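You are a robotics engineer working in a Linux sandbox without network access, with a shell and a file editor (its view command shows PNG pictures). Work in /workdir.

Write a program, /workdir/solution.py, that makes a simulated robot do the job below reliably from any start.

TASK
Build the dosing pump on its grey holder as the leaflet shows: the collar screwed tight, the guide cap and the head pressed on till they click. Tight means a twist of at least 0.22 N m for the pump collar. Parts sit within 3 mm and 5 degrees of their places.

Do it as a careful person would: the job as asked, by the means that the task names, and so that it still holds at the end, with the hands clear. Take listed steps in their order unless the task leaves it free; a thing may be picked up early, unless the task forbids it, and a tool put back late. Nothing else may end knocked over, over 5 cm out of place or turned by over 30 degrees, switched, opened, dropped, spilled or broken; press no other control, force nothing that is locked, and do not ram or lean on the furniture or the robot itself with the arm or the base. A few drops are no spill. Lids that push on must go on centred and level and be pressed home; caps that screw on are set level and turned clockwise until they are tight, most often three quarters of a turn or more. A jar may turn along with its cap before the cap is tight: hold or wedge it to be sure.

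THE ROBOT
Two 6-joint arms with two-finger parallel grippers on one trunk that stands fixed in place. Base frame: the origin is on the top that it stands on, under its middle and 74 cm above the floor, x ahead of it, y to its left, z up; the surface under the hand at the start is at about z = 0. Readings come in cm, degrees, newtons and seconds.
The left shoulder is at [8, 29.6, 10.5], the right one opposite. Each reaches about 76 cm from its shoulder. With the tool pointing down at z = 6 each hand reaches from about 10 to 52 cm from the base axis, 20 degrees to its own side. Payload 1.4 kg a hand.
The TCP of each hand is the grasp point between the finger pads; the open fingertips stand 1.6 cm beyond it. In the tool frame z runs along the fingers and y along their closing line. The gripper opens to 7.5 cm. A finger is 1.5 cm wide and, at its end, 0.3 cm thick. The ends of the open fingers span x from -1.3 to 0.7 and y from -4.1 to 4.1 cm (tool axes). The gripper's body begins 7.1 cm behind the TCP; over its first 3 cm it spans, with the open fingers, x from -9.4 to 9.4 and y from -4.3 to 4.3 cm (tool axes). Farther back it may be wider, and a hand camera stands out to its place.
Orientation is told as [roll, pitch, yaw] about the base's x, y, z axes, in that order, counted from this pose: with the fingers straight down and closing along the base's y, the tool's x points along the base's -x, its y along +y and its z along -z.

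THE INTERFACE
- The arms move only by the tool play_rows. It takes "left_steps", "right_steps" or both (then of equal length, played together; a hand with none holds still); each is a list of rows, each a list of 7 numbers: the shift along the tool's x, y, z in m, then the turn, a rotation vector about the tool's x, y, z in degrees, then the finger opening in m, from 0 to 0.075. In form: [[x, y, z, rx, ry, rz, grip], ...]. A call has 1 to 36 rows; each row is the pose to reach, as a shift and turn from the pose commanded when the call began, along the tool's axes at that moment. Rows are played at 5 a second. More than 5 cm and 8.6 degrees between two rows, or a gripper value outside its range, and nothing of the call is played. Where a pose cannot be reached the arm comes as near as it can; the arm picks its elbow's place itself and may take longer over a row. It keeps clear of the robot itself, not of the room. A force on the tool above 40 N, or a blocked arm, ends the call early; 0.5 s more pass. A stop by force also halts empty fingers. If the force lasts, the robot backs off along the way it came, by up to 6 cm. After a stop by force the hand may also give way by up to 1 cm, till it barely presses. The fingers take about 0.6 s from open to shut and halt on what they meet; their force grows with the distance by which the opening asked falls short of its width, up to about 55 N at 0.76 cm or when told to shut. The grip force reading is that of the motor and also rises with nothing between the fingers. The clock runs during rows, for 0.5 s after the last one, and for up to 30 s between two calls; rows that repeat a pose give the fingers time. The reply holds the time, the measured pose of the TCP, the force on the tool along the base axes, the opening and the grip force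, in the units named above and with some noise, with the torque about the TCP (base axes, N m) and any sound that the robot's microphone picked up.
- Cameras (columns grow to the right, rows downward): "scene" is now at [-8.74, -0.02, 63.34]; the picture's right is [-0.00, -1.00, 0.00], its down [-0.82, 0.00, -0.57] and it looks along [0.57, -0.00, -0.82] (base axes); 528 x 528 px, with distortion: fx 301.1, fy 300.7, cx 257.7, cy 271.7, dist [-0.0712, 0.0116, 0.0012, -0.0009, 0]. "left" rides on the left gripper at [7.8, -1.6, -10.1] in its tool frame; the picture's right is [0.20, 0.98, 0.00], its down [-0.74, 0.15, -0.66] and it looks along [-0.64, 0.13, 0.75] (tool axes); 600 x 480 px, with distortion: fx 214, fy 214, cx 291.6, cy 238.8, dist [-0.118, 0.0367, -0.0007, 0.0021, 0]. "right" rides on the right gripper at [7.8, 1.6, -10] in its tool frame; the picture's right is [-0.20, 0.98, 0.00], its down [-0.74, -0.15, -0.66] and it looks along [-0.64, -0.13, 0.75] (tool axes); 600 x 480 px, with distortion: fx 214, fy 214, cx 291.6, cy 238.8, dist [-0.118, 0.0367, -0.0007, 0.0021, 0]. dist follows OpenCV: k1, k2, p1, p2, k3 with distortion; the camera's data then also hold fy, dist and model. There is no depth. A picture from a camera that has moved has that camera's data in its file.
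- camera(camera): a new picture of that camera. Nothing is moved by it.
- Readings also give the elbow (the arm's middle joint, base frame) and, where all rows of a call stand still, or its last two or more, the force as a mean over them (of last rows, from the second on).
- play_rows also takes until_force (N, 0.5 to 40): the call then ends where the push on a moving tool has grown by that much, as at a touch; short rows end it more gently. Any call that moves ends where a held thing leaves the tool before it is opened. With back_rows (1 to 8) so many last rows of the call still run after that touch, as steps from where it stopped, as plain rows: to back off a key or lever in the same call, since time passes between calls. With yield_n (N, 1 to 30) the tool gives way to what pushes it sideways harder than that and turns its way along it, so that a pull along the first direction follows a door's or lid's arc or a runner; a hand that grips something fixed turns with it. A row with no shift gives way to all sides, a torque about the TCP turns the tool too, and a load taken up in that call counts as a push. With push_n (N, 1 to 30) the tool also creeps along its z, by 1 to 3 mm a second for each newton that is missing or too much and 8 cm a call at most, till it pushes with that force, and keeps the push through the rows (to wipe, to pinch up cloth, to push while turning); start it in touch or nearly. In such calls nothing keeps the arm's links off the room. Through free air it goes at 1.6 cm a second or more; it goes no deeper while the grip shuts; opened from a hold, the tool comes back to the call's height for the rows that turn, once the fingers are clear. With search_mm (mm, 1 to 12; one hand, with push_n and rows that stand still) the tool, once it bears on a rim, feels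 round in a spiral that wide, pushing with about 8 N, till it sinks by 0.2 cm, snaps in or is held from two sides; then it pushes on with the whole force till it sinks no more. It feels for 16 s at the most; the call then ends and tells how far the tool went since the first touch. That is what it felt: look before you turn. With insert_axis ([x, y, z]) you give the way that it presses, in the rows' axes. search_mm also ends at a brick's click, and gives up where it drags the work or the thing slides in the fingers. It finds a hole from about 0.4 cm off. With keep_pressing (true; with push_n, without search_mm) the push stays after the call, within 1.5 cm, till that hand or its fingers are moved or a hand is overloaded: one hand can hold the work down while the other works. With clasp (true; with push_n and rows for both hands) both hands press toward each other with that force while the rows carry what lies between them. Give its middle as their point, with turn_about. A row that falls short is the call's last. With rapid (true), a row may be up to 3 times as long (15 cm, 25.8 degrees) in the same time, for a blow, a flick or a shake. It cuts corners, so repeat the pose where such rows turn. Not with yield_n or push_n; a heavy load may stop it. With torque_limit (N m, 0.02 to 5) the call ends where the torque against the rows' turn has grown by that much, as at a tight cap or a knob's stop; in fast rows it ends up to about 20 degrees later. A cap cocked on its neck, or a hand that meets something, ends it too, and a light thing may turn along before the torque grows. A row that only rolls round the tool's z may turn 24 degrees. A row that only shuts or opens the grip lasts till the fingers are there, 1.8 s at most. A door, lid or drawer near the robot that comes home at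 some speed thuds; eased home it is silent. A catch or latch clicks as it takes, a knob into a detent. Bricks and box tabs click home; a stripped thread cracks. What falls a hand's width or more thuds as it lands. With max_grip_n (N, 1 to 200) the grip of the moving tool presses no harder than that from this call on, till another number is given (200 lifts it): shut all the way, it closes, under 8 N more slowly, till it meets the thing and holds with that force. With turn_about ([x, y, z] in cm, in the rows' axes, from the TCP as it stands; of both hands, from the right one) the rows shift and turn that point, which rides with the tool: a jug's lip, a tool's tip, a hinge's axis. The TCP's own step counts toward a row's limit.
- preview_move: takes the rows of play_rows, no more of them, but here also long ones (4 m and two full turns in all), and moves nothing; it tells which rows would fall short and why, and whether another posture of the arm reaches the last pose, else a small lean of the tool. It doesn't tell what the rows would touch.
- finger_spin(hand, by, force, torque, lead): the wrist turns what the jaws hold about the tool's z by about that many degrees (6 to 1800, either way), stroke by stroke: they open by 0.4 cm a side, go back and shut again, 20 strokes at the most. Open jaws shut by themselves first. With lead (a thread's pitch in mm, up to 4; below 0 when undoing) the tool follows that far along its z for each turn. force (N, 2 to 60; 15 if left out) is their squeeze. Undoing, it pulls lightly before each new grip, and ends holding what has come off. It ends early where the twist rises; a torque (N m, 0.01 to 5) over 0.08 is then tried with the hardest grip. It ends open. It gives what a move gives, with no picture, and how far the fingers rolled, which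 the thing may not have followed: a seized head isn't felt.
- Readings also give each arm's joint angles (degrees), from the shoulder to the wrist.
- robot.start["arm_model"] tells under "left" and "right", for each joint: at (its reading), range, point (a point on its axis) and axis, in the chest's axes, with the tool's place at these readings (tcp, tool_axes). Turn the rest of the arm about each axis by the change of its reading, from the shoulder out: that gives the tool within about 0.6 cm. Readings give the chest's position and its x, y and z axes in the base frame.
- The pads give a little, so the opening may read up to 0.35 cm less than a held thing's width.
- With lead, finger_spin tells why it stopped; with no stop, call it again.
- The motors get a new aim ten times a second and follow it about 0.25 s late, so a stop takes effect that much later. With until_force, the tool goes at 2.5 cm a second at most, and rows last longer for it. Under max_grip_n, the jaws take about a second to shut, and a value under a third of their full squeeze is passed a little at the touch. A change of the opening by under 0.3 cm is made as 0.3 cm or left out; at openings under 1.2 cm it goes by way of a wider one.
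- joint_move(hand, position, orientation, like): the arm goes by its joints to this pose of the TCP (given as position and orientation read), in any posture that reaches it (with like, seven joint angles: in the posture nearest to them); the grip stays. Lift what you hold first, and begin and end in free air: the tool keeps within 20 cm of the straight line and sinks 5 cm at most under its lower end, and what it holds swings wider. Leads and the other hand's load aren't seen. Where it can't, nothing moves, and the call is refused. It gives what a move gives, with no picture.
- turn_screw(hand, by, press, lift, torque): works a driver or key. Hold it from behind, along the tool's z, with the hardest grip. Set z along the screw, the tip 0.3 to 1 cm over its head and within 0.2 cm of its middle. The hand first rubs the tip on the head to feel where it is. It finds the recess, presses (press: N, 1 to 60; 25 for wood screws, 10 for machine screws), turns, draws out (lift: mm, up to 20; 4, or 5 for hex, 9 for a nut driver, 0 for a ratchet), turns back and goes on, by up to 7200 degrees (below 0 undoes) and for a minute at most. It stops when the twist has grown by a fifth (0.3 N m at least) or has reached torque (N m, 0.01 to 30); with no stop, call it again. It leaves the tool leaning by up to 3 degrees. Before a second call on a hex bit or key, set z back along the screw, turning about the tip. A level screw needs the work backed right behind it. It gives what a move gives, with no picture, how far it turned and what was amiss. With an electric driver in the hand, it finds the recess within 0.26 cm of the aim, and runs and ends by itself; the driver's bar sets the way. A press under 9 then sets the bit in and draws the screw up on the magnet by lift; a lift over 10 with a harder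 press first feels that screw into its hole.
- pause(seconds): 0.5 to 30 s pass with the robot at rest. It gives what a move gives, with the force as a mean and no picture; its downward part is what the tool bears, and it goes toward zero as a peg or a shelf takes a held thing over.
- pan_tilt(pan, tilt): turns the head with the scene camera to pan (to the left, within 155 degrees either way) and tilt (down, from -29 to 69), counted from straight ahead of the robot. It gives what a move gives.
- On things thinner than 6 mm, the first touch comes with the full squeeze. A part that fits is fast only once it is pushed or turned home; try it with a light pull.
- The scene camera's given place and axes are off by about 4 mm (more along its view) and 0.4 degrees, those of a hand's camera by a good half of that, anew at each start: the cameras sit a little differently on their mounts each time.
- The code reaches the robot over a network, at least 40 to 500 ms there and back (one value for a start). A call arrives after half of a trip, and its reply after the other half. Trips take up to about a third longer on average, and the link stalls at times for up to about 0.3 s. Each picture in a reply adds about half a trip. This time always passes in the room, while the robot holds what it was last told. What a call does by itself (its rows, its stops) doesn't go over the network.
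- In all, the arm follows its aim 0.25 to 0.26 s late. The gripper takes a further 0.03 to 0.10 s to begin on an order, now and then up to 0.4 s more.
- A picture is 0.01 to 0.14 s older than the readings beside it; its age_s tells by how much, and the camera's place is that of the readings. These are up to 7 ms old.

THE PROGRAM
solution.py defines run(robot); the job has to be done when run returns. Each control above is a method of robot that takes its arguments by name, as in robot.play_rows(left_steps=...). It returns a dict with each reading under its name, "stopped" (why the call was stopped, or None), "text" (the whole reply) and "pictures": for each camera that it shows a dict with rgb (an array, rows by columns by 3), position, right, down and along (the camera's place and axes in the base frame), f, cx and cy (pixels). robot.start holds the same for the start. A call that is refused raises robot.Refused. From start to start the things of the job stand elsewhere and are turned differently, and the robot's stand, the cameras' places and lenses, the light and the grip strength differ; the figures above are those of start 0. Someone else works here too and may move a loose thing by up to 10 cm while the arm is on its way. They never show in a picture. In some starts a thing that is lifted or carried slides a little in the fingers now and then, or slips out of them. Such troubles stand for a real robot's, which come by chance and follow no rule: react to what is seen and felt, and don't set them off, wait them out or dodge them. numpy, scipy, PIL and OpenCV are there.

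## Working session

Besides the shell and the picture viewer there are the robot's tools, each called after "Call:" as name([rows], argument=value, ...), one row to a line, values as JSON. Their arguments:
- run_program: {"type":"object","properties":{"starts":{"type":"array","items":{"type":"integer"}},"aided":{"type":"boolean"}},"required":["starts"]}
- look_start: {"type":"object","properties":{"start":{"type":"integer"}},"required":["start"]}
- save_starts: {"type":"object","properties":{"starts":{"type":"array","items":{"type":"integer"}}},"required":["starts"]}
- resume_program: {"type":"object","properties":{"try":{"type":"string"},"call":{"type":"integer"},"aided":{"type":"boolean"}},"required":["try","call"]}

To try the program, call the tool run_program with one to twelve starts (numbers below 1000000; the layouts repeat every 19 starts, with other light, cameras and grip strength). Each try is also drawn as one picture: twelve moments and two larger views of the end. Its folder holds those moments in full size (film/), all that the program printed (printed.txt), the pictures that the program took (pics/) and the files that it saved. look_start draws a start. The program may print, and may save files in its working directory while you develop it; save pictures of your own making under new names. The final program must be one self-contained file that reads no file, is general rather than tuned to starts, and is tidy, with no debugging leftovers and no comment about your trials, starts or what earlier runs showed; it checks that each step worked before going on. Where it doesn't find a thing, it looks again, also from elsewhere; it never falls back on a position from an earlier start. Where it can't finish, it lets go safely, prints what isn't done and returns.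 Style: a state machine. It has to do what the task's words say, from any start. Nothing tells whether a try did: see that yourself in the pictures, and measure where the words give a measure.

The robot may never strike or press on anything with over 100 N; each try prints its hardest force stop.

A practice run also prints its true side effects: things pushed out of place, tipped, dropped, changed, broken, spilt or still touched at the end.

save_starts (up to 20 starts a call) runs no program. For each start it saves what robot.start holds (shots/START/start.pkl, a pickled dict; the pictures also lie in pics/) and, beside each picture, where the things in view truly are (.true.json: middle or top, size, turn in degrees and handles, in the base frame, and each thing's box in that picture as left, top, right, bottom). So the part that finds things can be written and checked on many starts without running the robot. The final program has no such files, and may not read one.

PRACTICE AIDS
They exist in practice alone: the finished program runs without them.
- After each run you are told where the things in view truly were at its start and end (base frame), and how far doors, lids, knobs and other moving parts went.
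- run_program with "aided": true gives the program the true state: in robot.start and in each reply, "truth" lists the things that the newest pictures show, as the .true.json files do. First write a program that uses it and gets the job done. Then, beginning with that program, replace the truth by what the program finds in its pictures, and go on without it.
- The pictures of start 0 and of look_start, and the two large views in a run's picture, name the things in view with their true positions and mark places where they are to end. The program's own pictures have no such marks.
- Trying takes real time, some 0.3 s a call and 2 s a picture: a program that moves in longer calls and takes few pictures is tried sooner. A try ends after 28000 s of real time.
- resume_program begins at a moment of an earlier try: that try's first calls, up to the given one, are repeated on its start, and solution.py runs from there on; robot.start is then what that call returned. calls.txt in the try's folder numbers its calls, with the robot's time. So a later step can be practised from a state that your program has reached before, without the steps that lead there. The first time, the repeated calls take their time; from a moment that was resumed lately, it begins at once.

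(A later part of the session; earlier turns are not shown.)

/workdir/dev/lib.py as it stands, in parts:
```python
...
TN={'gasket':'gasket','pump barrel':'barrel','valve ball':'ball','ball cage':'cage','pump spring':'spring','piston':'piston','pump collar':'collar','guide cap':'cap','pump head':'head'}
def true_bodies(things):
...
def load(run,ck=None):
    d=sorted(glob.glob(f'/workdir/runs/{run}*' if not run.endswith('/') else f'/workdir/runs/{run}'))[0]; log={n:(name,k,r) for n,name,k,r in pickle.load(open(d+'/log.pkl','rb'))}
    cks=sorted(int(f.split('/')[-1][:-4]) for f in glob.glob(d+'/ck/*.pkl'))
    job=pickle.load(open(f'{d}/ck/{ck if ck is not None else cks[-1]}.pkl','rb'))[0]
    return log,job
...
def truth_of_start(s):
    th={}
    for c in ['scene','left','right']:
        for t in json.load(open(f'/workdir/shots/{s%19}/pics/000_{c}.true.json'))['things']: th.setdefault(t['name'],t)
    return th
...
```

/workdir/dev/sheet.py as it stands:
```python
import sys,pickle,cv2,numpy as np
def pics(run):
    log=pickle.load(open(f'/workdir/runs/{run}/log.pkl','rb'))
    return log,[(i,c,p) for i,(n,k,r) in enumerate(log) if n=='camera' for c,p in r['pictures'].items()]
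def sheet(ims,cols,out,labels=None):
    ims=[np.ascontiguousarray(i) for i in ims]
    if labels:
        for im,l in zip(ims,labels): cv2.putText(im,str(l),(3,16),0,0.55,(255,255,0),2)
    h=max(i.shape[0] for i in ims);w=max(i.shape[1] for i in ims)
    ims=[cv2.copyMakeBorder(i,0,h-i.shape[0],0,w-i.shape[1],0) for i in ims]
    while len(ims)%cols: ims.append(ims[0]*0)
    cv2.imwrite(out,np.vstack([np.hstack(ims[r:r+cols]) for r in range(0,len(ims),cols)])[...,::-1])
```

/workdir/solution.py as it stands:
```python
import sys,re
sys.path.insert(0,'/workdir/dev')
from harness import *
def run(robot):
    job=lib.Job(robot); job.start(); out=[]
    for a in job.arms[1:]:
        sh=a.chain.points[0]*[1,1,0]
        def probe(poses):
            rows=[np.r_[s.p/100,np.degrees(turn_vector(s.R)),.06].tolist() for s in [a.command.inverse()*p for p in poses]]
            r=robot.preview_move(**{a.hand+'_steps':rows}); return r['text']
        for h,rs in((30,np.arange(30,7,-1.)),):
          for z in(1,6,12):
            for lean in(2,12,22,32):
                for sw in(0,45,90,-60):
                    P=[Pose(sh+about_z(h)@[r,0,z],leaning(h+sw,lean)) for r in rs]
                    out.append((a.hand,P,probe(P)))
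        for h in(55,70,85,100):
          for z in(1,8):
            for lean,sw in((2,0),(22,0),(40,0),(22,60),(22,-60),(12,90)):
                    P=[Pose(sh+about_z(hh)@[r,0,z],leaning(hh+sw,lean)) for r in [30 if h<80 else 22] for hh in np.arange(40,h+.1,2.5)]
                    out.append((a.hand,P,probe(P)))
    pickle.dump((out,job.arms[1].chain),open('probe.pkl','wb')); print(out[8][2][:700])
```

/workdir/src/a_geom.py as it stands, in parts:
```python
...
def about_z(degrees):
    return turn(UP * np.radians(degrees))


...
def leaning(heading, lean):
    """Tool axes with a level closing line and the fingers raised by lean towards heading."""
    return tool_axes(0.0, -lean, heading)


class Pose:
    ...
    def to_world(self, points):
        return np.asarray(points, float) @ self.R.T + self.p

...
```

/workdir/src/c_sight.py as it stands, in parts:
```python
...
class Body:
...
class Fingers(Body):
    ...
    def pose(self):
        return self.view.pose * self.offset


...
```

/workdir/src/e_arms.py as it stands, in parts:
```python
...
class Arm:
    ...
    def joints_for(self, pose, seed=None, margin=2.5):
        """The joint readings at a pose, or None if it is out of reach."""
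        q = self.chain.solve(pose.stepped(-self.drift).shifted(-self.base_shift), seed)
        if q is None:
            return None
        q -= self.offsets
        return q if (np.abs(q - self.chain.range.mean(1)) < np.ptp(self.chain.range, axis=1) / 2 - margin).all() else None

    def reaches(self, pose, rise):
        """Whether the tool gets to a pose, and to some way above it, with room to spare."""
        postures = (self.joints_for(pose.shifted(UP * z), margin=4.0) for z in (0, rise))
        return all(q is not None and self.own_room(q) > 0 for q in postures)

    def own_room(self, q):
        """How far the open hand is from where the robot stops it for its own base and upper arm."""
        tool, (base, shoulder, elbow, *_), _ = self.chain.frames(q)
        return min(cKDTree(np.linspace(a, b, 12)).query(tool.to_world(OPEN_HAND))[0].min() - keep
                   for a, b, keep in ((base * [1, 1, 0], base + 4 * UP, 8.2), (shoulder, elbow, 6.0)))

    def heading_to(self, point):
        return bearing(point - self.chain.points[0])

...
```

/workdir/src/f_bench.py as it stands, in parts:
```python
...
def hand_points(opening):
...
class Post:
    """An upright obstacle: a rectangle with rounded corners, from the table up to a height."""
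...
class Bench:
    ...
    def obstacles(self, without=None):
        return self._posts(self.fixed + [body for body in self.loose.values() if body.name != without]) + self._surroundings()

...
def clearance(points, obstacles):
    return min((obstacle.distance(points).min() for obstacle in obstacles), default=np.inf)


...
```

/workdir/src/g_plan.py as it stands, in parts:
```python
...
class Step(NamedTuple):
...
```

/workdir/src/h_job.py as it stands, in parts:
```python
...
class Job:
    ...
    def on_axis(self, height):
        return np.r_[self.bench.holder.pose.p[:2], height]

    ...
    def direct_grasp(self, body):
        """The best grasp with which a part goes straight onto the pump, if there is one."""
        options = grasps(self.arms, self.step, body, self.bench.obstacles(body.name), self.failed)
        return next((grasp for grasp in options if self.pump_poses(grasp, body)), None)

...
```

```bash
cd /workdir; cat dev/harness.py dev/stub.py dev/build.py dev/lib.py dev/rep.py dev/fs.py dev/sub.py dev/t16.py; ls runs | tail -20
```

```text
"""dev wrapper: logs calls, fits; checkpoints at each state; optional truth for finding"""
import lib, pickle, os, time, traceback, copy
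from lib import *
class Proxy:
    def __init__(s,robot,n=0): s.r=robot; s.start=robot.start; s.Refused=robot.Refused; s.n=n; s.log=[]; s.truth={}; s.note(robot.start)
    def note(s,r):
        for t in r.get('truth') or []:
            if t['name']!='leaflet' or t['centre'][1]<40: s.truth[t['name']]=t
    def __getattr__(s,name):
        def f(**k):
            r=getattr(s.r,name)(**k); s.n+=1; s.note(r)
            s.log.append((s.n,name,k,dict(r)))
            extra=[l for l in r['text'].split('\n') if l.split(':')[0] not in KNOWN and 'joints allow' not in l and l!='taken']
            if r['stopped'] or extra: print(f'   [{s.n} {name}]',r['stopped'],extra)
            return r
        return f
KNOWN={'time_s','chest position','chest axes','head pan, tilt'}|{h+'_'+k for h in('left','right') for k in('position','orientation','force','ft_torque','opening','finger_force','joint angles','elbow','mean force')}
G={'px':None,'k':0,'state':'','draw':True,'job':None}
_fit=lib.fit
def fit_logged(views,bodies,priors,*a,**k):
    sup=_fit(views,bodies,priors,*a,**k)
    if G['draw'] and any(b.name not in('holder','tray','fingers') and b not in G['job'].bench.built for b in bodies):
        t=time.process_time(); os.makedirs('fits',exist_ok=True); G['k']+=1
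        ims=[overlay(v,bodies,420,span=2) for v in views]
        lab=[' '.join(f'{b.name[:4]}{sup[v,b][0]*100:.0f}' for b in bodies if (v,b) in sup and sup[v,b][1]) for v in views]; G['sup']=sup
        sheet(ims,len(ims),f"fits/{G['px'].n:04d}_{G['state']}_{G['k']}.jpg",lab)
    return sup
lib.fit=fit_logged
def wrap_method(cls,name,after):
    f=getattr(cls,name)
    def g(self,*a,**k):
        r=f(self,*a,**k); after(self,r,*a,**k); return r
    g.__name__=name; setattr(cls,name,g)
def true_of(name):
    n={v:k for k,v in TN.items()}[name]; t=G['px'].truth.get(n)
    return t and f"true {t['centre']} tilt {t['tilt']} z {t['foot_top_z']}"+(f" yaw {t['yaw']}" if name=='head' else '')
def save_job(job,state):
    r=job.link.robot; rd=job.link.reading; job.link.robot=None; job.link.reading={k:v for k,v in rd.items() if k!='pictures'}
    os.makedirs('ck',exist_ok=True); pickle.dump((job,state,G['px'].truth),open(f"ck/{G['px'].n}.pkl",'wb')); job.link.robot=r; job.link.reading=rd
def drive(robot,resume=None,stop=None,state=None,setup=None,quiet=False):
    out=sys.stdout
    if quiet: sys.stdout=open('out.txt','w',buffering=1)
    if resume:
        run,n=resume; px=Proxy(robot,n); job,name,truth=pickle.load(open(glob.glob(f'/workdir/runs/{run}*/ck/{n}.pkl')[0],'rb')); job.link.robot=px
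        px.truth={**truth,**px.truth}; name=state or name
    else:
        px=Proxy(robot); job=lib.Job(px); name='start'
    G['px']=px; G['job']=job
    if setup: setup(job)
    try:
        while name:
            G['state']=name+'_'+(job.todo[0].part if job.todo else ''); save_job(job,name)
            print(f"== {px.n} t={job.link.reading['time_s']} cpu={time.process_time():.0f} {G['state']}")
            if stop and stop(job,name): break
            nxt=job.advance(getattr(job,name)) if hasattr(job,'advance') else getattr(job,name)()
            name=nxt.__name__ if nxt else None
    except Exception: print(traceback.format_exc()[-1500:])
    finally:
        pickle.dump(px.log,open('log.pkl','wb')); sys.stdout=out
        if quiet:
            L=open('out.txt').read().split('\n'); print(*[l[:150] for l in L if l and (l[0] not in ' =' or 'File' in l)][:14],'END',G['state'],sep='\n')
    return job
def verbose():
    J=lib.Job
    wrap_method(J,'measure_held',lambda s,r,**k:print('  held',s.held.pose.p-s.on_axis(0),f'tilt {s.held.pose.tilt:.1f} yaw {s.held.pose.yaw:.0f} sup',np.array(r),'in',s.in_hand.p,f'o {s.arm.opening}','F',s.link.reading[s.arm.hand+'_force'],true_of(s.held.name)))
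    wrap_method(J,'sight_part',lambda s,r,b,*a:print('  part',b.pose.p,f'sup {r:.2f} toolerr',s.arm.pose.p-s.grasp.pose(s.step,b.pose.p).p,true_of(b.name)))
    wrap_method(J,'approach',lambda s,r:s.grasp and print('  grasp',s.arm.hand,np.array(s.grasp[1:]),'radial',round(s.arm.heading_to(s.arm.pose.p))))
    wrap_method(lib.Arm,'calibrate',lambda s,r,*a:print('  cal',s.hand,s.offsets,s.base_shift,f'max {r:.1f}'))
    wrap_method(lib.Arm,'set_grip',lambda s,r,*a:print('  grip',a,s.opening,s.link.reading[s.hand+'_finger_force']))
    wrap_method(lib.Arm,'slide',lambda s,r,g,*a,**k:print('     slide err',s.pose.p-g.p))
    wrap_method(lib.Arm,'nudge',lambda s,r,p,g,ax,*a,**k:print('     nudge err',(s.pose.to_world(p)-g)[ax]))

    wrap_method(J,'scan',lambda s,r,g:print('  scan',len(g),' '.join(f"{n[:4]}({b.pose.p[0]:.0f},{b.pose.p[1]:.0f}){getattr(b,'score',0)*100:.0f}" for n,b in s.bench.loose.items())))
    wrap_method(J,'check',lambda s,r:s.bench.built and print('  built',s.bench.built[-1].name,s.bench.built[-1].pose.p-s.on_axis(0),f'tilt {s.bench.built[-1].pose.tilt:.1f} yaw {s.bench.built[-1].pose.yaw:.1f}',[round(float(x[0]),2) for (v,b),x in G['sup'].items() if b is s.bench.built[-1]],true_of(s.bench.built[-1].name)))
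    wrap_method(J,'stroke',lambda s,r,*a,**k:s.arm.grip==0 and print('   stroke',f'{s.swing:.1f} twist {s.twist:.2f} free {np.median(s.free_twists or [0]):.2f}',s.bench.built[-1].pose.p-s.on_axis(0),true_of('collar')))
    wrap_method(J,'sight_stem',lambda s,r:print('  stem',r[0]-s.on_axis(0),round(r[1],2),true_of('piston')))
    wrap_method(lib.Arm,'follow',lambda s,r,*a,**k:k.get('load') is not None and print('   load',k['load'][2],(s.pose*G['job'].in_hand).p-G['job'].on_axis(0),round((s.pose*G['job'].in_hand).tilt,1),r[s.hand+'_force']))
import sys
sys.path.insert(0,'/workdir/dev')
from harness import *
def run(robot):
    verbose(); drive(robot,quiet=True)
import glob
open('/workdir/solution.py','w').write(''.join(open(f).read() for f in sorted(glob.glob('/workdir/src/*.py'))))
import glob,sys,pickle,json
sys.path.insert(0,'/workdir/dev')
for _f in sorted(glob.glob('/workdir/src/*.py')): exec(compile(open(_f).read(),_f,'exec'))
from sheet import sheet,pics
np.set_printoptions(precision=2,suppress=True,linewidth=200)
TP=np.array([(x,y,0.) for x in np.arange(10,50,1.5) for y in np.arange(-32,30,1.5)])
TN={'gasket':'gasket','pump barrel':'barrel','valve ball':'ball','ball cage':'cage','pump spring':'spring','piston':'piston','pump collar':'collar','guide cap':'cap','pump head':'head'}
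def true_bodies(things):
    B={}
    for t in things:
        if t['name'] in TN:
            n=TN[t['name']]; p=np.array(t['centre'],float); p[2]=t['foot_top_z'][0] if n!='ball' else p[2]-.8
            R=about_z(t['yaw']) if n=='head' else np.eye(3)
            if n=='head': p-=R[:,0]*2.5
            B[n]=Body(n,Pose(p,R))
    return B
def overlay(view,bodies,zoom=3,box=None,span=2,pad=15):
    o=Outline(view,bodies); im=np.clip(view.colour*150,0,255).astype(np.uint8)
    if not len(o.uv): return im
    off,w=o.measure(view,span)
    if box is None: box=np.r_[np.maximum(o.uv.min(0)-pad,0),np.minimum(o.uv.max(0)+pad,view.size)].astype(int)
    if zoom>20: zoom=zoom/max(box[2]-box[0],box[3]-box[1])
    im=cv2.resize(im[box[1]:box[3],box[0]:box[2]],None,fx=zoom,fy=zoom,interpolation=cv2.INTER_CUBIC)
    for uv,n,d,k in zip(o.uv,o.normal,off,w):
        a=(uv-box[:2]+.5)*zoom-.5; b=(uv+n*d-box[:2]+.5)*zoom-.5
        cv2.circle(im,tuple((a*8).astype(int)),10,(0,255,0) if k>.12 and abs(d)<1 else (255,0,255),-1,cv2.LINE_AA,3)
        if k>.12: cv2.line(im,tuple((a*8).astype(int)),tuple((b*8).astype(int)),(255,255,0),1,cv2.LINE_AA,3)
    return im[::-1,::-1] if view.f[0]<260 else im
def dims(views,bodies,span=2.5,acc=None,show=True):
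    acc={} if acc is None else acc
    for v in views:
        o=Outline(v,bodies,1.5)
        if not len(o.uv): continue
        off,w=o.measure(v,span)
        for k in np.flatnonzero(w>.2):
            b=bodies[o.owner[k]]; s=b.solids[o.solid[k]]; F=b.pose*s.frame; L=F.to_local(o.points[k])
            if isinstance(s,Lathe):
                r=np.hypot(*L[:2]); on=np.abs(s.a-[r,L[2]]).max(1)<1e-6
                key=(b.name,int(o.solid[k]),'circ' if on.any() else 'side',round(r,2),round(L[2],2) if on.any() else -1)
                D=np.array([[L[0]/r,L[1]/r,0],[0,0,1]])@F.R.T
            elif isinstance(s,Hull): continue
            elif 0:
                e=[0 if abs(L[a]-s.ends[0,a])<1e-6 else 1 if abs(L[a]-s.ends[1,a])<1e-6 else -1 for a in range(3)]
                a=0 if e[0]>=0 else 1
                if e[2]<0: continue
                key=(b.name,int(o.solid[k]),'xy'[a],round(abs(L[a]),2),round(L[2],2)); D=np.array([np.eye(3)[a]*np.sign(L[a]),[0,0,1]])@F.R.T
            else:
                key=(b.name,0,'ball',s.radius,-1); D=np.array([unit(L),[0,0,0]])@F.R.T
            J=(v.project(o.points[k]+1e-3*D)-o.uv[k])@o.normal[k]*1e3
            acc.setdefault(key,[]).append((J[0],J[1],off[k],w[k]))
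    if show:
        for key in sorted(acc):
            A=np.array(acc[key])
            if len(A)<12: continue
            x=np.zeros(2)
            for _ in range(5):
                ww=A[:,3]/(1+((A[:,2]-A[:,:2]@x)/.5)**2); H=(A[:,:2].T*ww)@A[:,:2]+np.eye(2)*30
                x=np.linalg.solve(H,(A[:,:2].T*ww)@A[:,2])
            print(*key,len(A),'dr,dz',x,'sd',np.sqrt(np.diag(np.linalg.inv(H))))
    return acc
def tool_of(log,i,c):
    for j in range(i,-1,-1):
        r=log[j][2]
        if c+'_position' in r: return Pose(r[c+'_position'],tool_axes(*r[c+'_orientation'])),r
def load(run,ck=None):
    d=sorted(glob.glob(f'/workdir/runs/{run}*' if not run.endswith('/') else f'/workdir/runs/{run}'))[0]; log={n:(name,k,r) for n,name,k,r in pickle.load(open(d+'/log.pkl','rb'))}
    cks=sorted(int(f.split('/')[-1][:-4]) for f in glob.glob(d+'/ck/*.pkl'))
    job=pickle.load(open(f'{d}/ck/{ck if ck is not None else cks[-1]}.pkl','rb'))[0]
    return log,job
def view_at(log,job,n):
    name,k,r=log[n]; c=k['camera']; v=View(r['pictures'][c],TP)
    if c!='scene':
        a=[a for a in job.arms if a.hand==c][0]; rd=next((log[m][2] for m in range(n,0,-1) if m in log and c+'_opening' in log[m][2]),job.link.reading); v.joints=a.chain.solve(Pose(rd[c+'_position'],tool_axes(*rd[c+'_orientation']))); v.pose=a.pose_at(v.joints)*a.mount
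        o=next((log[m][2][c+'_opening'] for m in range(n,0,-1) if m in log and c+'_opening' in log[m][2]),7.5); v.fingers=Fingers(v,a.mount,o)
    return v
def raw(log,ns,out='/workdir/view/a.png',cols=3,box=None,zoom=1):
    ims=[]
    for n in ns:
        c=log[n][1]['camera']; im=log[n][2]['pictures'][c]['rgb']; im=im if c=='scene' else im[::-1,::-1]
        if box: im=im[box[1]:box[3],box[0]:box[2]]
        ims.append(cv2.resize(np.ascontiguousarray(im),None,fx=zoom,fy=zoom,interpolation=cv2.INTER_CUBIC))
    sheet(ims,cols,out,[f"{n} {log[n][1]['camera']}" for n in ns])
def truth_of_start(s):
    th={}
    for c in ['scene','left','right']:
        for t in json.load(open(f'/workdir/shots/{s%19}/pics/000_{c}.true.json'))['things']: th.setdefault(t['name'],t)
    return th
def job_at(log,job,n):
    m=next(m for m in range(n,0,-1) if m in log and 'left_position' in log[m][2]); job.link.reading=log[m][2]
    c=log[n][1]['camera']; v=View(log[n][2]['pictures'][c],TP); v.camera=c
    if c!='scene':
        a=[a for a in job.arms if a.hand==c][0]; v.joints=a.q; v.pose=a.pose*a.mount; v.fingers=Fingers(v,a.mount,a.opening)
    return v
def draw_bodies(v,bodies,posts=()):
    im=np.clip(v.colour*150,0,255).astype(np.uint8)
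    for b in bodies:
        for c in b.clouds[:3]:
            uv=v.project(c); uv=uv[uv[:,0]>-9e3].astype(np.int32)
            if len(uv): cv2.polylines(im,[cv2.convexHull(uv)],True,(255,255,0),1)
    for p in posts:
        a=np.linspace(0,6.28,20); c=np.array([p.frame.p+[p.radius*np.cos(t),p.radius*np.sin(t),z] for t in a for z in(0,p.top)])
        uv=v.project(c); uv=uv[uv[:,0]>-9e3].astype(np.int32)
        if len(uv): cv2.polylines(im,[cv2.convexHull(uv)],True,(255,0,255),1)
    return im
import re,sys,glob,collections
"""compact per-part report of runs"""
for d in sorted(sum((glob.glob(f'/workdir/runs/{a}*') for a in sys.argv[1].split(',')),[])):
    rows=collections.OrderedDict(); part=state=None
    for l in open(d+'/out.txt'):
        m=re.match(r'== (\d+) t=\S+ cpu=\S+ (\w+)_(\w*)',l)
        if m: state,part=m.group(2),m.group(3); r=rows.setdefault(part,dict(n=m.group(1),sup=[],held=[],x=[])); continue
        if l.startswith('  part'): r['sup'].append(re.search(r'sup (\S+)',l).group(1)[2:])
        elif l.startswith('  grasp'): m=re.match(r'  grasp (\w)\w+ \[\s*(\S+)\s+(\S+).*radial (\S+)',l); r['x'].append(f'{m.group(1)}{float(m.group(2))-float(m.group(4)):.0f}/{float(m.group(3)):.0f}')
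        elif l.startswith('  held'):
            m=re.match(r'  held \[(.*?)\] tilt (\S+) yaw (\S+) sup \[(.*?)\].* o (\S+)',l); p=[float(x) for x in m.group(1).split()]; t=re.search(r'tilt (\d+) z \[(\S+),',l)
            r['held'].append((p,m.group(2),'/'.join(f'{float(x)*100:.0f}' for x in m.group(4).split()),m.group(5),t and t.groups()))
        elif l.startswith('  built') and l.split()[1]==part: r['x'].append(re.sub(r'\s+',' ',re.sub(r'true \[.*?\]|yaw \S+','',l.split(part)[1])).strip())
        elif l.startswith('   load'): r['load']=l.split()[1]
        elif l.startswith('   stroke'): r['tw']=' '.join(l.split()[2:6])
        elif l[0] not in ' =' or l.startswith('   ['): r['x'].append(l.strip()[:60] if 'heard' not in l else 'snap')
    print(d.split('/')[-1])
    for part,r in rows.items():
        if not r['held'] and not r['x'] or len(sys.argv)>2 and part not in sys.argv[2:]: continue
        h=r['held']; e=h[-1] if h else None
        print(f" {r['n']:>3} {part[:4]} {min(r['sup'] or ['-'])} o{h[0][3]} {len(h)}x {h[0][2]}>{e[2]} d{(e[0][0]**2+e[0][1]**2)**.5:.2f} z{e[0][2]:.2f} t{e[1]} T{e[4] and '/'.join(e[4])}" if h else f" {r['n']} {part}",r.get('load',''),r.get('tw',''),'|'.join(r['x'][:6]))
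import sys,glob,cv2
from sheet import sheet
run,lo,hi=sys.argv[1],int(sys.argv[2]),int(sys.argv[3]); cols=int(sys.argv[4]) if len(sys.argv)>4 else 4
fs=[f for f in sorted(glob.glob(f'/workdir/runs/{run}*/fits/*.jpg')) if lo<=int(f.split('/')[-1][:4])<=hi]
ims=[cv2.imread(f)[...,::-1].copy() for f in fs]
for im,f in zip(ims,fs): cv2.putText(im,f.split('/')[-1][:-4],(3,im.shape[0]-6),0,.5,(255,255,0),2)
sheet(ims,cols,'/workdir/view/a.png')
def sub(p,a,b):
    p='/workdir/src/'+p; s=open(p).read(); assert s.count(a)==1,(p,s.count(a),a); open(p,'w').write(s.replace(a,b))
from lib import *
import time
log,job=load('023_start1/',337); job.failed=[]
for a in job.arms:
    print('park room',a.own_room(a.q),[round(a.own_room(a.joints_for(Pose(a.chain.points[0]*[1,1,0]+about_z(0)@[r,0,19],leaning(0,l)))),1) for i,r,l in LOOKOUTS])
    for swing, lean in itertools.product((0, 30, -30, 60, -60), (12, 16, 20)):
        heading = a.heading_to(job.on_axis(0)) + swing
        goal = Pose(job.on_axis(21.5) - about_z(heading) @ [0.17 * lean, 0, 0], leaning(heading, lean)) * Pose(-a.mount.p)
        if a.reaches(goal,0): print(swing,lean,goal.p,end='; ')
    print()
job.bench.built=[]
for s in range(19):
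    B=true_bodies(truth_of_start(s).values()); T=truth_of_start(s); o=[]; t=time.time()
    tr=np.array(T['blue dish soap bottle']['centre'])*[1,1,0]-[8,35,0]; job.bench.holder.pose=Pose(tr); job.bench.tray.pose=Pose(tr+[3,12.55,0])
    L=[x for x in json.load(open(f'/workdir/shots/{s}/pics/000_scene.true.json'))['things'] if x['name']=='leaflet' and x['centre'][1]<40][0]; job.bench.leaflet.pose=Pose([L['centre'][0]-9.65,L['centre'][1],0])
    job.bench.strangers=[Post(x['centre'],x['foot_top_z'][1]+.5,max(x['size'][:2])/2+.3) for n,x in T.items() if n not in TN and n!='leaflet']
    job.bench.loose=dict(B); job.bench.built=[]
    for k,st in enumerate(STEPS):
        job.todo=STEPS[k:]
        if st.part not in B: continue
        b=B[st.part]; g=job.direct_grasp(b)
        if g:
            room=clearance(g.pose(st,b.pose.p).to_world(hand_points(g.opening)),job.bench.obstacles(st.part))
        o.append(f"{g.arm.hand[0]}{g.heading-g.arm.heading_to(b.pose.p):.0f}/{g.lean}"+(f"({room:.1f},{g.opening-st.width:.1f})" if room<1.2 or g.opening<min(7.5,st.width+2) else '') if g else 'NONE'); del job.bench.loose[st.part]
        if st.rest: job.bench.built.append(Body(st.part,Pose(job.on_axis(st.rest))))
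    print(s,*o,f'{time.time()-t:.0f}s')
017_start4
018_start4
019_start4
020_start4
022_start0
022_start1
022_start10
022_start13
022_start14
022_start15
022_start16
022_start17
022_start18
022_start3
022_start6
022_start7
023_start0
023_start1
023_start13
024_start1
```

```bash
cd /workdir/dev; cat > t16.py <<'E'
from lib import *
import time
Step.__new__.__defaults__=(0,0,0,0)
log,job=load('023_start1/',337); job.failed=[]
for a in job.arms:
    print('park room',a.own_room(a.q),[round(a.own_room(a.joints_for(Pose(a.chain.points[0]*[1,1,0]+about_z(0)@[r,0,19],leaning(0,l)))),1) for i,r,l in LOOKOUTS])
    for swing, lean in itertools.product((0, 30, -30, 60, -60), (12, 16, 20)):
        heading = a.heading_to(job.on_axis(0)) + swing
        goal = Pose(job.on_axis(21.5) - about_z(heading) @ [0.17 * lean, 0, 0], leaning(heading, lean)) * Pose(-a.mount.p)
        if a.reaches(goal,0): print(swing,lean,goal.p,end='; ')
    print()
job.bench.built=[]
for s in range(19):
    B=true_bodies(truth_of_start(s).values()); T=truth_of_start(s); o=[]; t=time.time()
    tr=np.array(T['blue dish soap bottle']['centre'])*[1,1,0]-[8,35,0]; job.bench.holder.pose=Pose(tr); job.bench.tray.pose=Pose(tr+[3,12.55,0])
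    L=[x for x in json.load(open(f'/workdir/shots/{s}/pics/000_scene.true.json'))['things'] if x['name']=='leaflet' and x['centre'][1]<40][0]; job.bench.leaflet.pose=Pose([L['centre'][0]-9.65,L['centre'][1],0])
    job.bench.strangers=[Post(x['centre'],x['foot_top_z'][1]+.5,max(x['size'][:2])/2+.3) for n,x in T.items() if n not in TN and n!='leaflet']
    job.bench.loose=dict(B); job.bench.built=[]
    for k,st in enumerate(STEPS):
        job.todo=STEPS[k:]
        if st.part not in B: continue
        b=B[st.part]; g=job.direct_grasp(b)
        if g:
            room=clearance(g.pose(st,b.pose.p).to_world(hand_points(g.opening)),job.bench.obstacles(st.part))
        o.append(f"{g.arm.hand[0]}{g.heading-g.arm.heading_to(b.pose.p):.0f}/{g.lean}"+(f"({room:.1f},{g.opening-st.width:.1f})" if room<1.2 or g.opening<min(7.5,st.width+2) else '') if g else 'NONE'); del job.bench.loose[st.part]
        if st.rest: job.bench.built.append(Body(st.part,Pose(job.on_axis(st.rest))))
    print(s,*o,f'{time.time()-t:.0f}s')
E
python t16.py
```

```text
park room 5.328163392713455 [np.float64(3.9), np.float64(3.9), np.float64(9.3), np.float64(5.1)]
0 20 [39.4  -3.64 14.55]; 30 20 [40.84  0.12 14.55]; 60 16 [40.37  4.13 13.8 ]; 60 20 [40.21  4.09 14.55]; 
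park room 12.40372557528201 [np.float64(3.2), np.float64(3.2), np.float64(8.5), np.float64(4.4)]
-30 20 [40.86  1.75 14.56]; 
0 l-60/22(0.3,0.8) l0/22 l-45/32(1.1,2.2) l-75/22(1.2,2.2) l0/22 r0/22 r0/22 r0/22 NONE 5s
1 l-60/22(0.9,1.4) l0/22 l-30/22 l0/22 r0/22 l0/22 r0/22 r-60/22 NONE 3s
2 l-45/22(0.9,0.8) l0/22 l0/12 r0/27 l0/22 r0/22 r0/22 r0/22 r-75/27 2s
3 l-45/22(0.3,0.8) r0/37 l60/42(0.8,2.2) r15/22 r0/22 r0/22 l0/22 r0/22 r-30/22 6s
4 l-60/22(0.4,0.8) l0/22 l90/22 l0/22 r0/22 l0/22 r0/22 r0/22 NONE 6s
5 l-60/22(0.4,0.8) l0/22 l0/22 l0/22 r0/22 r45/22 r0/22 r0/22 NONE 3s
6 r45/22(0.5,0.8) l0/22 l0/22 l0/22 r0/22 r0/22 r-45/22 r0/22 l15/27 4s
7 l-45/22(0.8,0.8) l0/22 l0/22 l0/22 r0/22 l0/22 r-45/22 r30/17 NONE 3s
8 l-60/22(0.4,0.8) l0/22 l0/22 l0/22 r0/22 l0/22 r0/22 r0/22 NONE 6s
9 l-60/22(0.4,0.8) l0/22 r0/22 l0/22 r0/22 r0/22 r30/22 r0/22 NONE 5s
10 l-60/22(0.8,0.8) l0/22 l30/22 l0/22 r75/22 r0/22 r0/22 l0/22 r-60/22 3s
11 l-60/22(0.6,0.8) l0/22 r0/22 l-45/22 l0/22 l0/22 r0/22 r-60/22 NONE 4s
12 l-60/22(0.9,0.8) l0/22 l-45/22 l0/22 r0/22 r0/22 l0/22 r0/22 r15/22 2s
13 l-60/22(0.9,0.8) l0/22 r30/37(1.0,2.2) l0/22 r0/22 r0/22 r0/22 r0/22 r75/22 4s
14 l-60/22(0.3,0.8) l0/22 l0/22 l30/37 l0/22 r0/22 r0/22 r0/22 NONE 7s
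15 l-60/22(0.4,0.8) l0/22 l0/22 l0/22 r0/22 r0/22 l0/22 r-60/22 NONE 5s
16 l-15/22(0.2,0.8) l0/22 l0/22(1.3,1.4) l0/22 r0/22 r0/22 r30/22 r0/22 NONE 4s
17 l-60/22(0.7,0.8) l0/22 r0/22 r0/22 r0/22 l0/22 r0/22 l0/22 NONE 4s
18 l-75/22(0.9,0.8) l0/22 l0/22 l0/12 r0/22 r0/22 r0/22 r30/22 NONE 2s
```

```bash
cd /workdir; cp dev/stub.py solution.py
```

```text
(no output)
```

Call:
run_program(starts=[20,21,22,24,25], aided=true)

```text
start 20: the program ran to its end; ended at 784 s after 457 calls; force stops 0; side effects: dp head is still touched; picture: runs/025_start20/film.png
truly, at the start (base frame, cm): gasket middle [39.6, 12.5, 1.9], turned -92.0 degrees; pump barrel middle [18.1, 0.9, 4.2], turned -112.0 degrees; valve ball middle [41.6, 0.0, 0.8], turned 138.0 degrees; ball cage middle [27.9, 19.2, 0.9], turned -38.0 degrees; pump spring middle [39.7, -27.2, 1.5], turned -90.0 degrees; piston middle [35.3, 21.1, 3.8], turned 69.0 degrees; pump collar middle [18.4, -7.7, 1.1], turned -86.0 degrees; guide cap middle [17.3, -16.0, 1.0], turned 149.0 degrees; pump head middle [35.4, -14.2, 1.5], turned 70.0 degrees; blue dish soap bottle middle [41.0, 35.0, 6.9], turned -83.0 degrees; green screw cap middle [30.5, 36.0, 1.8], turned -90.0 degrees; blue nozzle middle [27.5, 42.0, 0.9], turned -90.0 degrees; leaflet middle [61.2, -12.0, 13.3], turned -91.0 degrees; yellow nozzle middle [28.5, 48.0, 0.9], turned -90.0 degrees; green dust cover middle [27.5, 55.0, 1.3], turned -90.0 degrees; leaflet middle [61.9, 59.0, 13.3], turned -90.0 degrees
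truly, at the end (base frame, cm): piston middle [33.0, 0.0, 11.6], turned 36.0 degrees; pump collar middle [33.0, 0.0, 7.9], turned -106.0 degrees; guide cap middle [33.0, 0.0, 10.3], turned 101.0 degrees; pump head middle [27.8, -18.5, 5.6], turned 148.0 degrees; green screw cap middle [30.5, 36.0, 1.8], turned -90.0 degrees; blue nozzle middle [27.5, 42.0, 0.9], turned -90.0 degrees; blue dish soap bottle middle [41.0, 35.0, 6.9], turned -83.0 degrees; yellow nozzle middle [28.5, 48.0, 0.9], turned -90.0 degrees; leaflet middle [61.2, -12.0, 13.3], turned -91.0 degrees
Traceback (most recent call last):
  File "/workdir/dev/harness.py", line 55, in drive
  File "/workdir/src/h_job.py", line 188, in advance
  File "/workdir/src/h_job.py", line 317, in carry
TypeError: 'NoneType' object is not subscriptable
END
carry_head

start 21: the program ran to its end; ended at 419 s after 236 calls; force stops 0; side effects: none; picture: runs/025_start21/film.png
truly, at the start (base frame, cm): gasket middle [39.5, 12.7, 1.9], turned -94.0 degrees; pump barrel middle [44.3, 5.3, 4.2], turned 69.0 degrees; valve ball middle [24.1, 23.1, 0.8], turned 61.0 degrees; ball cage middle [31.7, -9.5, 0.9], turned 1.0 degrees; pump spring middle [38.6, 21.4, 1.5], turned -97.0 degrees; piston middle [31.9, -26.8, 3.8], turned -95.0 degrees; pump collar middle [40.5, -11.4, 1.1], turned -77.0 degrees; guide cap middle [40.9, -29.6, 1.0], turned 165.0 degrees; pump head middle [24.5, -19.0, 1.5], turned 135.0 degrees; green screw cap middle [30.5, 36.0, 1.8], turned -90.0 degrees; blue dish soap bottle middle [41.0, 35.0, 6.9], turned -83.0 degrees; blue nozzle middle [27.5, 42.0, 0.9], turned -90.0 degrees; yellow nozzle middle [28.5, 48.0, 0.9], turned -90.0 degrees; green dust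 cover middle [27.5, 55.0, 1.3], turned -90.0 degrees; leaflet middle [61.2, -2.4, 13.3], turned -96.0 degrees; leaflet middle [61.9, 59.0, 13.3], turned -90.0 degrees
truly, at the end (base frame, cm): gasket middle [33.0, 0.1, 8.2], turned -60.0 degrees; pump barrel middle [33.2, -0.7, 11.3], turned 52.0 degrees; valve ball middle [24.1, 23.1, 0.8], turned 61.0 degrees; ball cage middle [31.7, -9.5, 0.9], turned 1.0 degrees; pump spring middle [38.6, 21.4, 1.5], turned -97.0 degrees; piston middle [31.9, -26.8, 3.8], turned -95.0 degrees; pump collar middle [40.5, -11.4, 1.1], turned -77.0 degrees; guide cap middle [40.9, -29.6, 1.0], turned 165.0 degrees; pump head middle [24.5, -19.0, 1.5], turned 135.0 degrees; green screw cap middle [30.5, 36.0, 1.8], turned -90.0 degrees; blue nozzle middle [27.5, 42.0, 0.9], turned -90.0 degrees; blue dish soap bottle middle [41.0, 35.0, 6.9], turned -83.0 degrees; yellow nozzle middle [28.5, 48.0, 0.9], turned -90.0 degrees; green dust cover middle [27.5, 55.0, 1.3], turned -90.0 degrees
align (barrel): it has slipped out
look_around (barrel): it is nowhere to be seen
look_around (barrel): it is nowhere to be seen
look_around (barrel): it is nowhere to be seen
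look_around (barrel): it is nowhere to be seen
look_around (barrel): it is nowhere to be seen
look_around (barrel): it is nowhere to be seen
END
look_around_barrel

start 22: the program ran to its end; ended at 396 s after 196 calls; force stops 0; side effects: none; picture: runs/025_start22/film.png
truly, at the start (base frame, cm): gasket middle [33.6, 6.9, 1.9], turned -90.0 degrees; pump barrel middle [18.8, 27.7, 4.2], turned -63.0 degrees; valve ball middle [33.6, 24.4, 0.8], turned -135.0 degrees; ball cage middle [42.4, -4.3, 0.9], turned 164.0 degrees; pump spring middle [43.9, -10.8, 1.5], turned -39.0 degrees; piston middle [13.4, -6.6, 3.8], turned -77.0 degrees; pump collar middle [42.1, 6.9, 1.1], turned -3.0 degrees; guide cap middle [25.8, -16.5, 1.0], turned 11.0 degrees; pump head middle [38.2, -23.2, 1.5], turned 173.0 degrees; blue dish soap bottle middle [36.0, 30.0, 6.9], turned -83.0 degrees; green screw cap middle [25.5, 31.0, 1.8], turned -90.0 degrees; blue nozzle middle [22.5, 37.0, 0.9], turned -90.0 degrees; yellow nozzle middle [23.5, 43.0, 0.9], turned -90.0 degrees; leaflet middle [56.9, -9.0, 13.3], turned -90.0 degrees; green dust cover middle [22.5, 50.0, 1.3], turned -90.0 degrees; leaflet middle [56.9, 54.0, 13.3], turned -90.0 degrees
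truly, at the end (base frame, cm): pump barrel middle [18.8, 27.6, 4.2], turned -61.0 degrees; valve ball middle [33.6, 24.4, 0.8], turned -135.0 degrees; ball cage middle [42.4, -4.3, 0.9], turned 164.0 degrees; pump spring middle [43.9, -10.8, 1.5], turned -39.0 degrees; piston middle [13.4, -6.6, 3.8], turned -77.0 degrees; pump collar middle [42.1, 6.9, 1.1], turned -3.0 degrees; pump head middle [38.2, -23.2, 1.5], turned 173.0 degrees; green screw cap middle [25.5, 31.0, 1.8], turned -90.0 degrees; blue nozzle middle [22.5, 37.0, 0.9], turned -90.0 degrees; blue dish soap bottle middle [36.0, 30.0, 6.9], turned -83.0 degrees; yellow nozzle middle [23.5, 43.0, 0.9], turned -90.0 degrees; green dust cover middle [22.5, 50.0, 1.3], turned -90.0 degrees; leaflet middle [56.9, 54.0, 13.3], turned -90.0 degrees; green dish soap bottle middle [37.0, 70.0, 6.9], turned -99.0 degrees
pick (barrel): it is not where it was seen
look_around (barrel): it is nowhere to be seen
pick (barrel): it is not where it was seen
look_around (barrel): it is nowhere to be seen
pick (barrel): the right arm fell short
pick (barrel): it is not where it was seen
pick (barrel): the right arm fell short
END
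pick_barrel

start 24: the program ran to its end; ended at 1047 s after 540 calls; force stops 0; side effects: none; picture: runs/025_start24/film.png
truly, at the start (base frame, cm): gasket middle [38.7, 12.5, 1.9], turned -90.0 degrees; pump barrel middle [26.8, 21.7, 4.2], turned -51.0 degrees; valve ball middle [45.0, 1.1, 0.8], turned 69.0 degrees; ball cage middle [19.0, 10.2, 0.9], turned -63.0 degrees; pump spring middle [32.0, -11.8, 1.5], turned 49.0 degrees; piston middle [23.4, -26.9, 3.8], turned -7.0 degrees; pump collar middle [21.7, -9.5, 1.1], turned 117.0 degrees; guide cap middle [42.0, -10.7, 1.0], turned 45.0 degrees; pump head middle [44.1, -29.7, 1.5], turned 120.0 degrees; blue dish soap bottle middle [41.0, 35.0, 6.9], turned -83.0 degrees; green screw cap middle [30.5, 36.0, 1.8], turned -90.0 degrees; blue nozzle middle [27.5, 42.0, 0.9], turned -90.0 degrees; yellow nozzle middle [28.5, 48.0, 0.9], turned -90.0 degrees; leaflet middle [60.7, -0.7, 13.3], turned -92.0 degrees; green dust cover middle [27.5, 55.0, 1.3], turned -90.0 degrees; leaflet middle [61.9, 59.0, 13.3], turned -90.0 degrees
truly, at the end (base frame, cm): pump barrel middle [32.9, 0.0, 6.0], turned -95.0 degrees; piston middle [32.9, 0.0, 11.6], turned 74.0 degrees; pump collar middle [33.0, 0.0, 7.9], turned 126.0 degrees; guide cap middle [32.9, 0.0, 10.3], turned 64.0 degrees; pump head middle [32.9, -2.5, 15.4], turned -89.0 degrees; green screw cap middle [30.5, 36.0, 1.8], turned -90.0 degrees; blue nozzle middle [27.5, 42.0, 0.9], turned -90.0 degrees; blue dish soap bottle middle [41.0, 35.0, 6.9], turned -83.0 degrees; yellow nozzle middle [28.5, 48.0, 0.9], turned -90.0 degrees
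pick (collar): it is not where it was seen
END
finish_

start 25: the program ran to its end; ended at 734 s after 469 calls; force stops 0; side effects: none; picture: runs/025_start25/film.png
truly, at the start (base frame, cm): gasket middle [38.7, 7.5, 1.9], turned -90.0 degrees; pump barrel middle [35.6, 14.5, 4.2], turned -21.0 degrees; valve ball middle [27.6, 20.2, 0.8], turned 78.0 degrees; ball cage middle [21.0, 3.8, 0.9], turned -30.0 degrees; pump spring middle [34.1, -26.8, 1.5], turned 9.0 degrees; piston middle [32.4, -34.1, 3.8], turned 134.0 degrees; pump collar middle [23.8, -20.2, 1.1], turned 114.0 degrees; guide cap middle [42.9, -19.3, 1.0], turned -37.0 degrees; pump head middle [15.5, -15.7, 1.5], turned -84.0 degrees; blue dish soap bottle middle [40.9, 29.9, 6.9], turned -83.0 degrees; green screw cap middle [30.5, 31.0, 1.8], turned -90.0 degrees; blue nozzle middle [27.5, 37.0, 0.9], turned -90.0 degrees; yellow nozzle middle [28.5, 43.0, 0.9], turned -90.0 degrees; green dust cover middle [27.5, 50.0, 1.3], turned -90.0 degrees; leaflet middle [61.8, -7.1, 13.3], turned -88.0 degrees; leaflet middle [61.9, 54.0, 13.3], turned -90.0 degrees
truly, at the end (base frame, cm): pump barrel middle [33.0, -5.0, 6.0], turned -45.0 degrees; piston middle [33.0, -5.0, 11.6], turned -174.0 degrees; pump collar middle [33.0, -5.0, 7.9], turned 166.0 degrees; guide cap middle [33.0, -5.0, 10.3], turned -9.0 degrees; pump head middle [33.0, -7.5, 15.4], turned -90.0 degrees; blue nozzle middle [27.5, 37.0, 0.9], turned -90.0 degrees; green screw cap middle [30.5, 31.0, 1.8], turned -90.0 degrees; yellow nozzle middle [28.5, 43.0, 0.9], turned -90.0 degrees; blue dish soap bottle middle [40.9, 29.9, 6.9], turned -83.0 degrees; green dust cover middle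 [27.5, 50.0, 1.3], turned -90.0 degrees; green dish soap bottle middle [42.0, 70.0, 6.9], turned -99.0 degrees
END
finish_
```

```bash
cd /workdir/dev; python rep.py 025
```

```text
025_start20
   0 gask 94 o0.5 5x 82/95>78/79 d0.02 z8.01 t0.7 T2/8.0   l-62/17|[0.01 0.01 7.96] tilt 0.2 [0.79, 0.8] tilt 0 z [8.0, 8.4]
  61 barr 57 o3.5 9x 83/81>91/81 d0.07 z1.85 t0.1 T1/1.8   l-0/22|[-0.05 0.1 1.85] tilt 0.3 [0.92, 0.88] tilt 0 z [1.8, 10.2]
 114 ball 50 o1.48 6x 82/20>88/86 d0.04 z9.99 t0.6 T7/9.8   l-45/22
 158 cage 00 o2.85 5x 61/75>48/67 d0.06 z8.86 t1.7 T1/9.5   l-0/22
 191 spri 73 o2.58 9x 81/50>80/89 d0.17 z8.84 t1.0 T3/8.9   r0/22
 242 pist 91 o1.3 6x 88/88>88/100 d0.11 z7.98 t1.0 T1/7.8   l0/22|[ 0. -0.01 7.89] tilt 0.5 [0.93, 0.0] tilt 0 z [7.8, 15.4]
 279 coll 84 o5.58 7x 76/49>77/81 d0.04 z7.71 t0.3 T0/7.7  twist 0.46 free 0.06 r-1/22|[0.02 0.06 7.71] tilt 0.3 [0.97, 0.88] tilt 0 z [7.7, 9.8]|[358 play_rows] stopped in row 11 (right hand): the torque g
 372 cap 83 o4.08 10x 71/65>54/30 d0.03 z9.34 t0.4 T0/9.3 -13.0  r46/22|snap|[-0.03 -0.03 9.33] tilt 0.6 [0.8, 0.5] tilt 0 z [9.3, 11.3]
 428 head   r15/22|r-62/27|Traceback (most recent call last):|TypeError: 'NoneType' object is not subscriptable|
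025_start21
   0 gask 95 o0.45 6x 92/98>53/48 d0.20 z8.07 t6.5 T4/8.0   l-63/22|[-0.15 -0.14 7.94] tilt 0.7 [0.79, 0.7] tilt 0 z [8.0, 8.4]
  68 barr 61 o3.46 5x 66/74>77/78 d0.27 z9.74 t13.6 T14/9.1   l0/22|[107 play_rows] stopped in row 3 (left hand): the held thing|align (barrel): it has slipped out|look_around (barrel): it is nowhere to be seen|look_around (barrel): it is nowhere to be seen|look_around (barrel): it is nowhere to be seen
025_start22
   0 gask 81 o0.58 6x 92/97>53/70 d0.10 z8.14 t0.4 T1/8.3   l-43/22|[0.07 0.04 7.88] tilt 0.8 [0.77, 0.73] tilt 0 z [8.0, 8.4]
 62 barrel   r-1/42|pick (barrel): it is not where it was seen|look_around (barrel): it is nowhere to be seen|r30/42|pick (barrel): it is not where it was seen|look_around (barrel): it is nowhere to be seen
025_start24
   0 gask 82 o0.57 6x 90/95>75/72 d0.03 z8.00 t0.7 T1/8.0   l-62/22|[-0.01 0.02 7.94] tilt 0.4 [0.78, 0.78] tilt 0 z [8.0, 8.4]
  64 barr 84 o3.46 9x 88/75>89/83 d0.02 z1.83 t0.3 T1/1.8   l0/22|[-0.08 0.05 1.82] tilt 0.6 [0.9, 0.86] tilt 0 z [1.8, 10.2]
 111 ball 64 o1.48 7x 89/75>84/0 d0.10 z9.76 t1.4 T1/9.8   l-0/22
 157 cage 71 o2.89 7x 38/78>39/50 d0.13 z9.51 t0.3 T1/9.5   l1/22
 196 spri 63 o2.52 8x 85/100>87/89 d0.18 z8.46 t2.0 T1/8.6   r-0/22
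 245 pist 00 o1.3 7x 83/97>93/50 d0.24 z8.22 t3.6 T1/7.9   r-47/22|[0.01 0. 7.77] tilt 0.4 [1.0, 0.0] tilt 1 z [7.8, 15.5]
 291 coll 06 o5.62 8x 84/53>89/87 d0.02 z7.78 t1.7 T4/7.7  twist 0.48 free 0.08 r-0/22|pick (collar): it is not where it was seen|r-15/22|[0.05 0.03 7.64] tilt 0.2 [0.96, 0.98] tilt 0 z [7.7, 9.8]|[376 play_rows] stopped in row 11 (right hand): the torque g
 395 cap 90 o4.08 10x 90/77>78/67 d0.05 z9.27 t0.3 T0/9.3 -13.0  r-0/22|snap|[-0.02 -0.01 9.25] tilt 0.1 [0.79, 0.83] tilt 0 z [9.3, 11.3]
 456 head 87 o3.85 10x 73/89>75/74 d0.20 z14.03 t0.1 T1/13.8 -19.0  r-15/22|r-1/22|snap|[-0.08 -0.02 13.97] tilt 0.7 [0.91, 0.82] tilt 1 z [13.9, 16.9]
025_start25
   0 gask 86 o0.63 5x 96/92>76/76 d0.03 z8.03 t0.3 T1/8.1   r47/22|[-0.03 0.02 7.9 ] tilt 0.3 [0.78, 0.71] tilt 0 z [8.0, 8.4]
  62 barr 80 o3.46 9x 88/77>90/78 d0.08 z1.83 t0.4 T0/1.8   l-1/22|[ 0.03 -0.04 1.8 ] tilt 0.6 [0.86, 0.83] tilt 0 z [1.8, 10.2]
 110 ball 54 o1.43 7x 68/100>81/100 d0.07 z10.14 t0.7 T5/10.2   l-0/22
 150 cage 87 o2.9 7x 47/64>46/60 d0.02 z8.69 t2.7 T1/9.4   l0/22
 190 spri 66 o2.54 7x 67/56>78/60 d0.11 z8.76 t1.4 T2/8.8   r1/22
 235 pist 72 o1.28 6x 96/84>100/75 d0.79 z7.75 t3.6 T2/7.8   r0/22|[0.01 0.02 7.78] tilt 1.1 [0.44, 0.0] tilt 1 z [7.8, 15.4]
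 272 coll 94 o5.63 7x 95/68>86/79 d0.06 z7.59 t0.2 T0/7.7  twist 0.48 free 0.06 r-46/22|[-0.01 0.04 7.58] tilt 0.7 [0.95, 0.95] tilt 0 z [7.7, 9.8]|[348 play_rows] stopped in row 12 (right hand): the torque g
 367 cap 90 o4.07 8x 75/59>81/45 d0.01 z9.22 t0.0 T0/9.3 -13.0  r-0/22|snap|[-0.02 -0.01 9.19] tilt 0.6 [0.78, 0.67] tilt 0 z [9.3, 11.3]
 416 head 79 o3.84 8x 63/73>60/71 d0.11 z13.92 t0.1 T1/13.9 -19.0  r47/32|snap|[-0.06 0. 13.9 ] tilt 0.2 [0.77, 0.8] tilt 0 z [13.9, 16.9]
```

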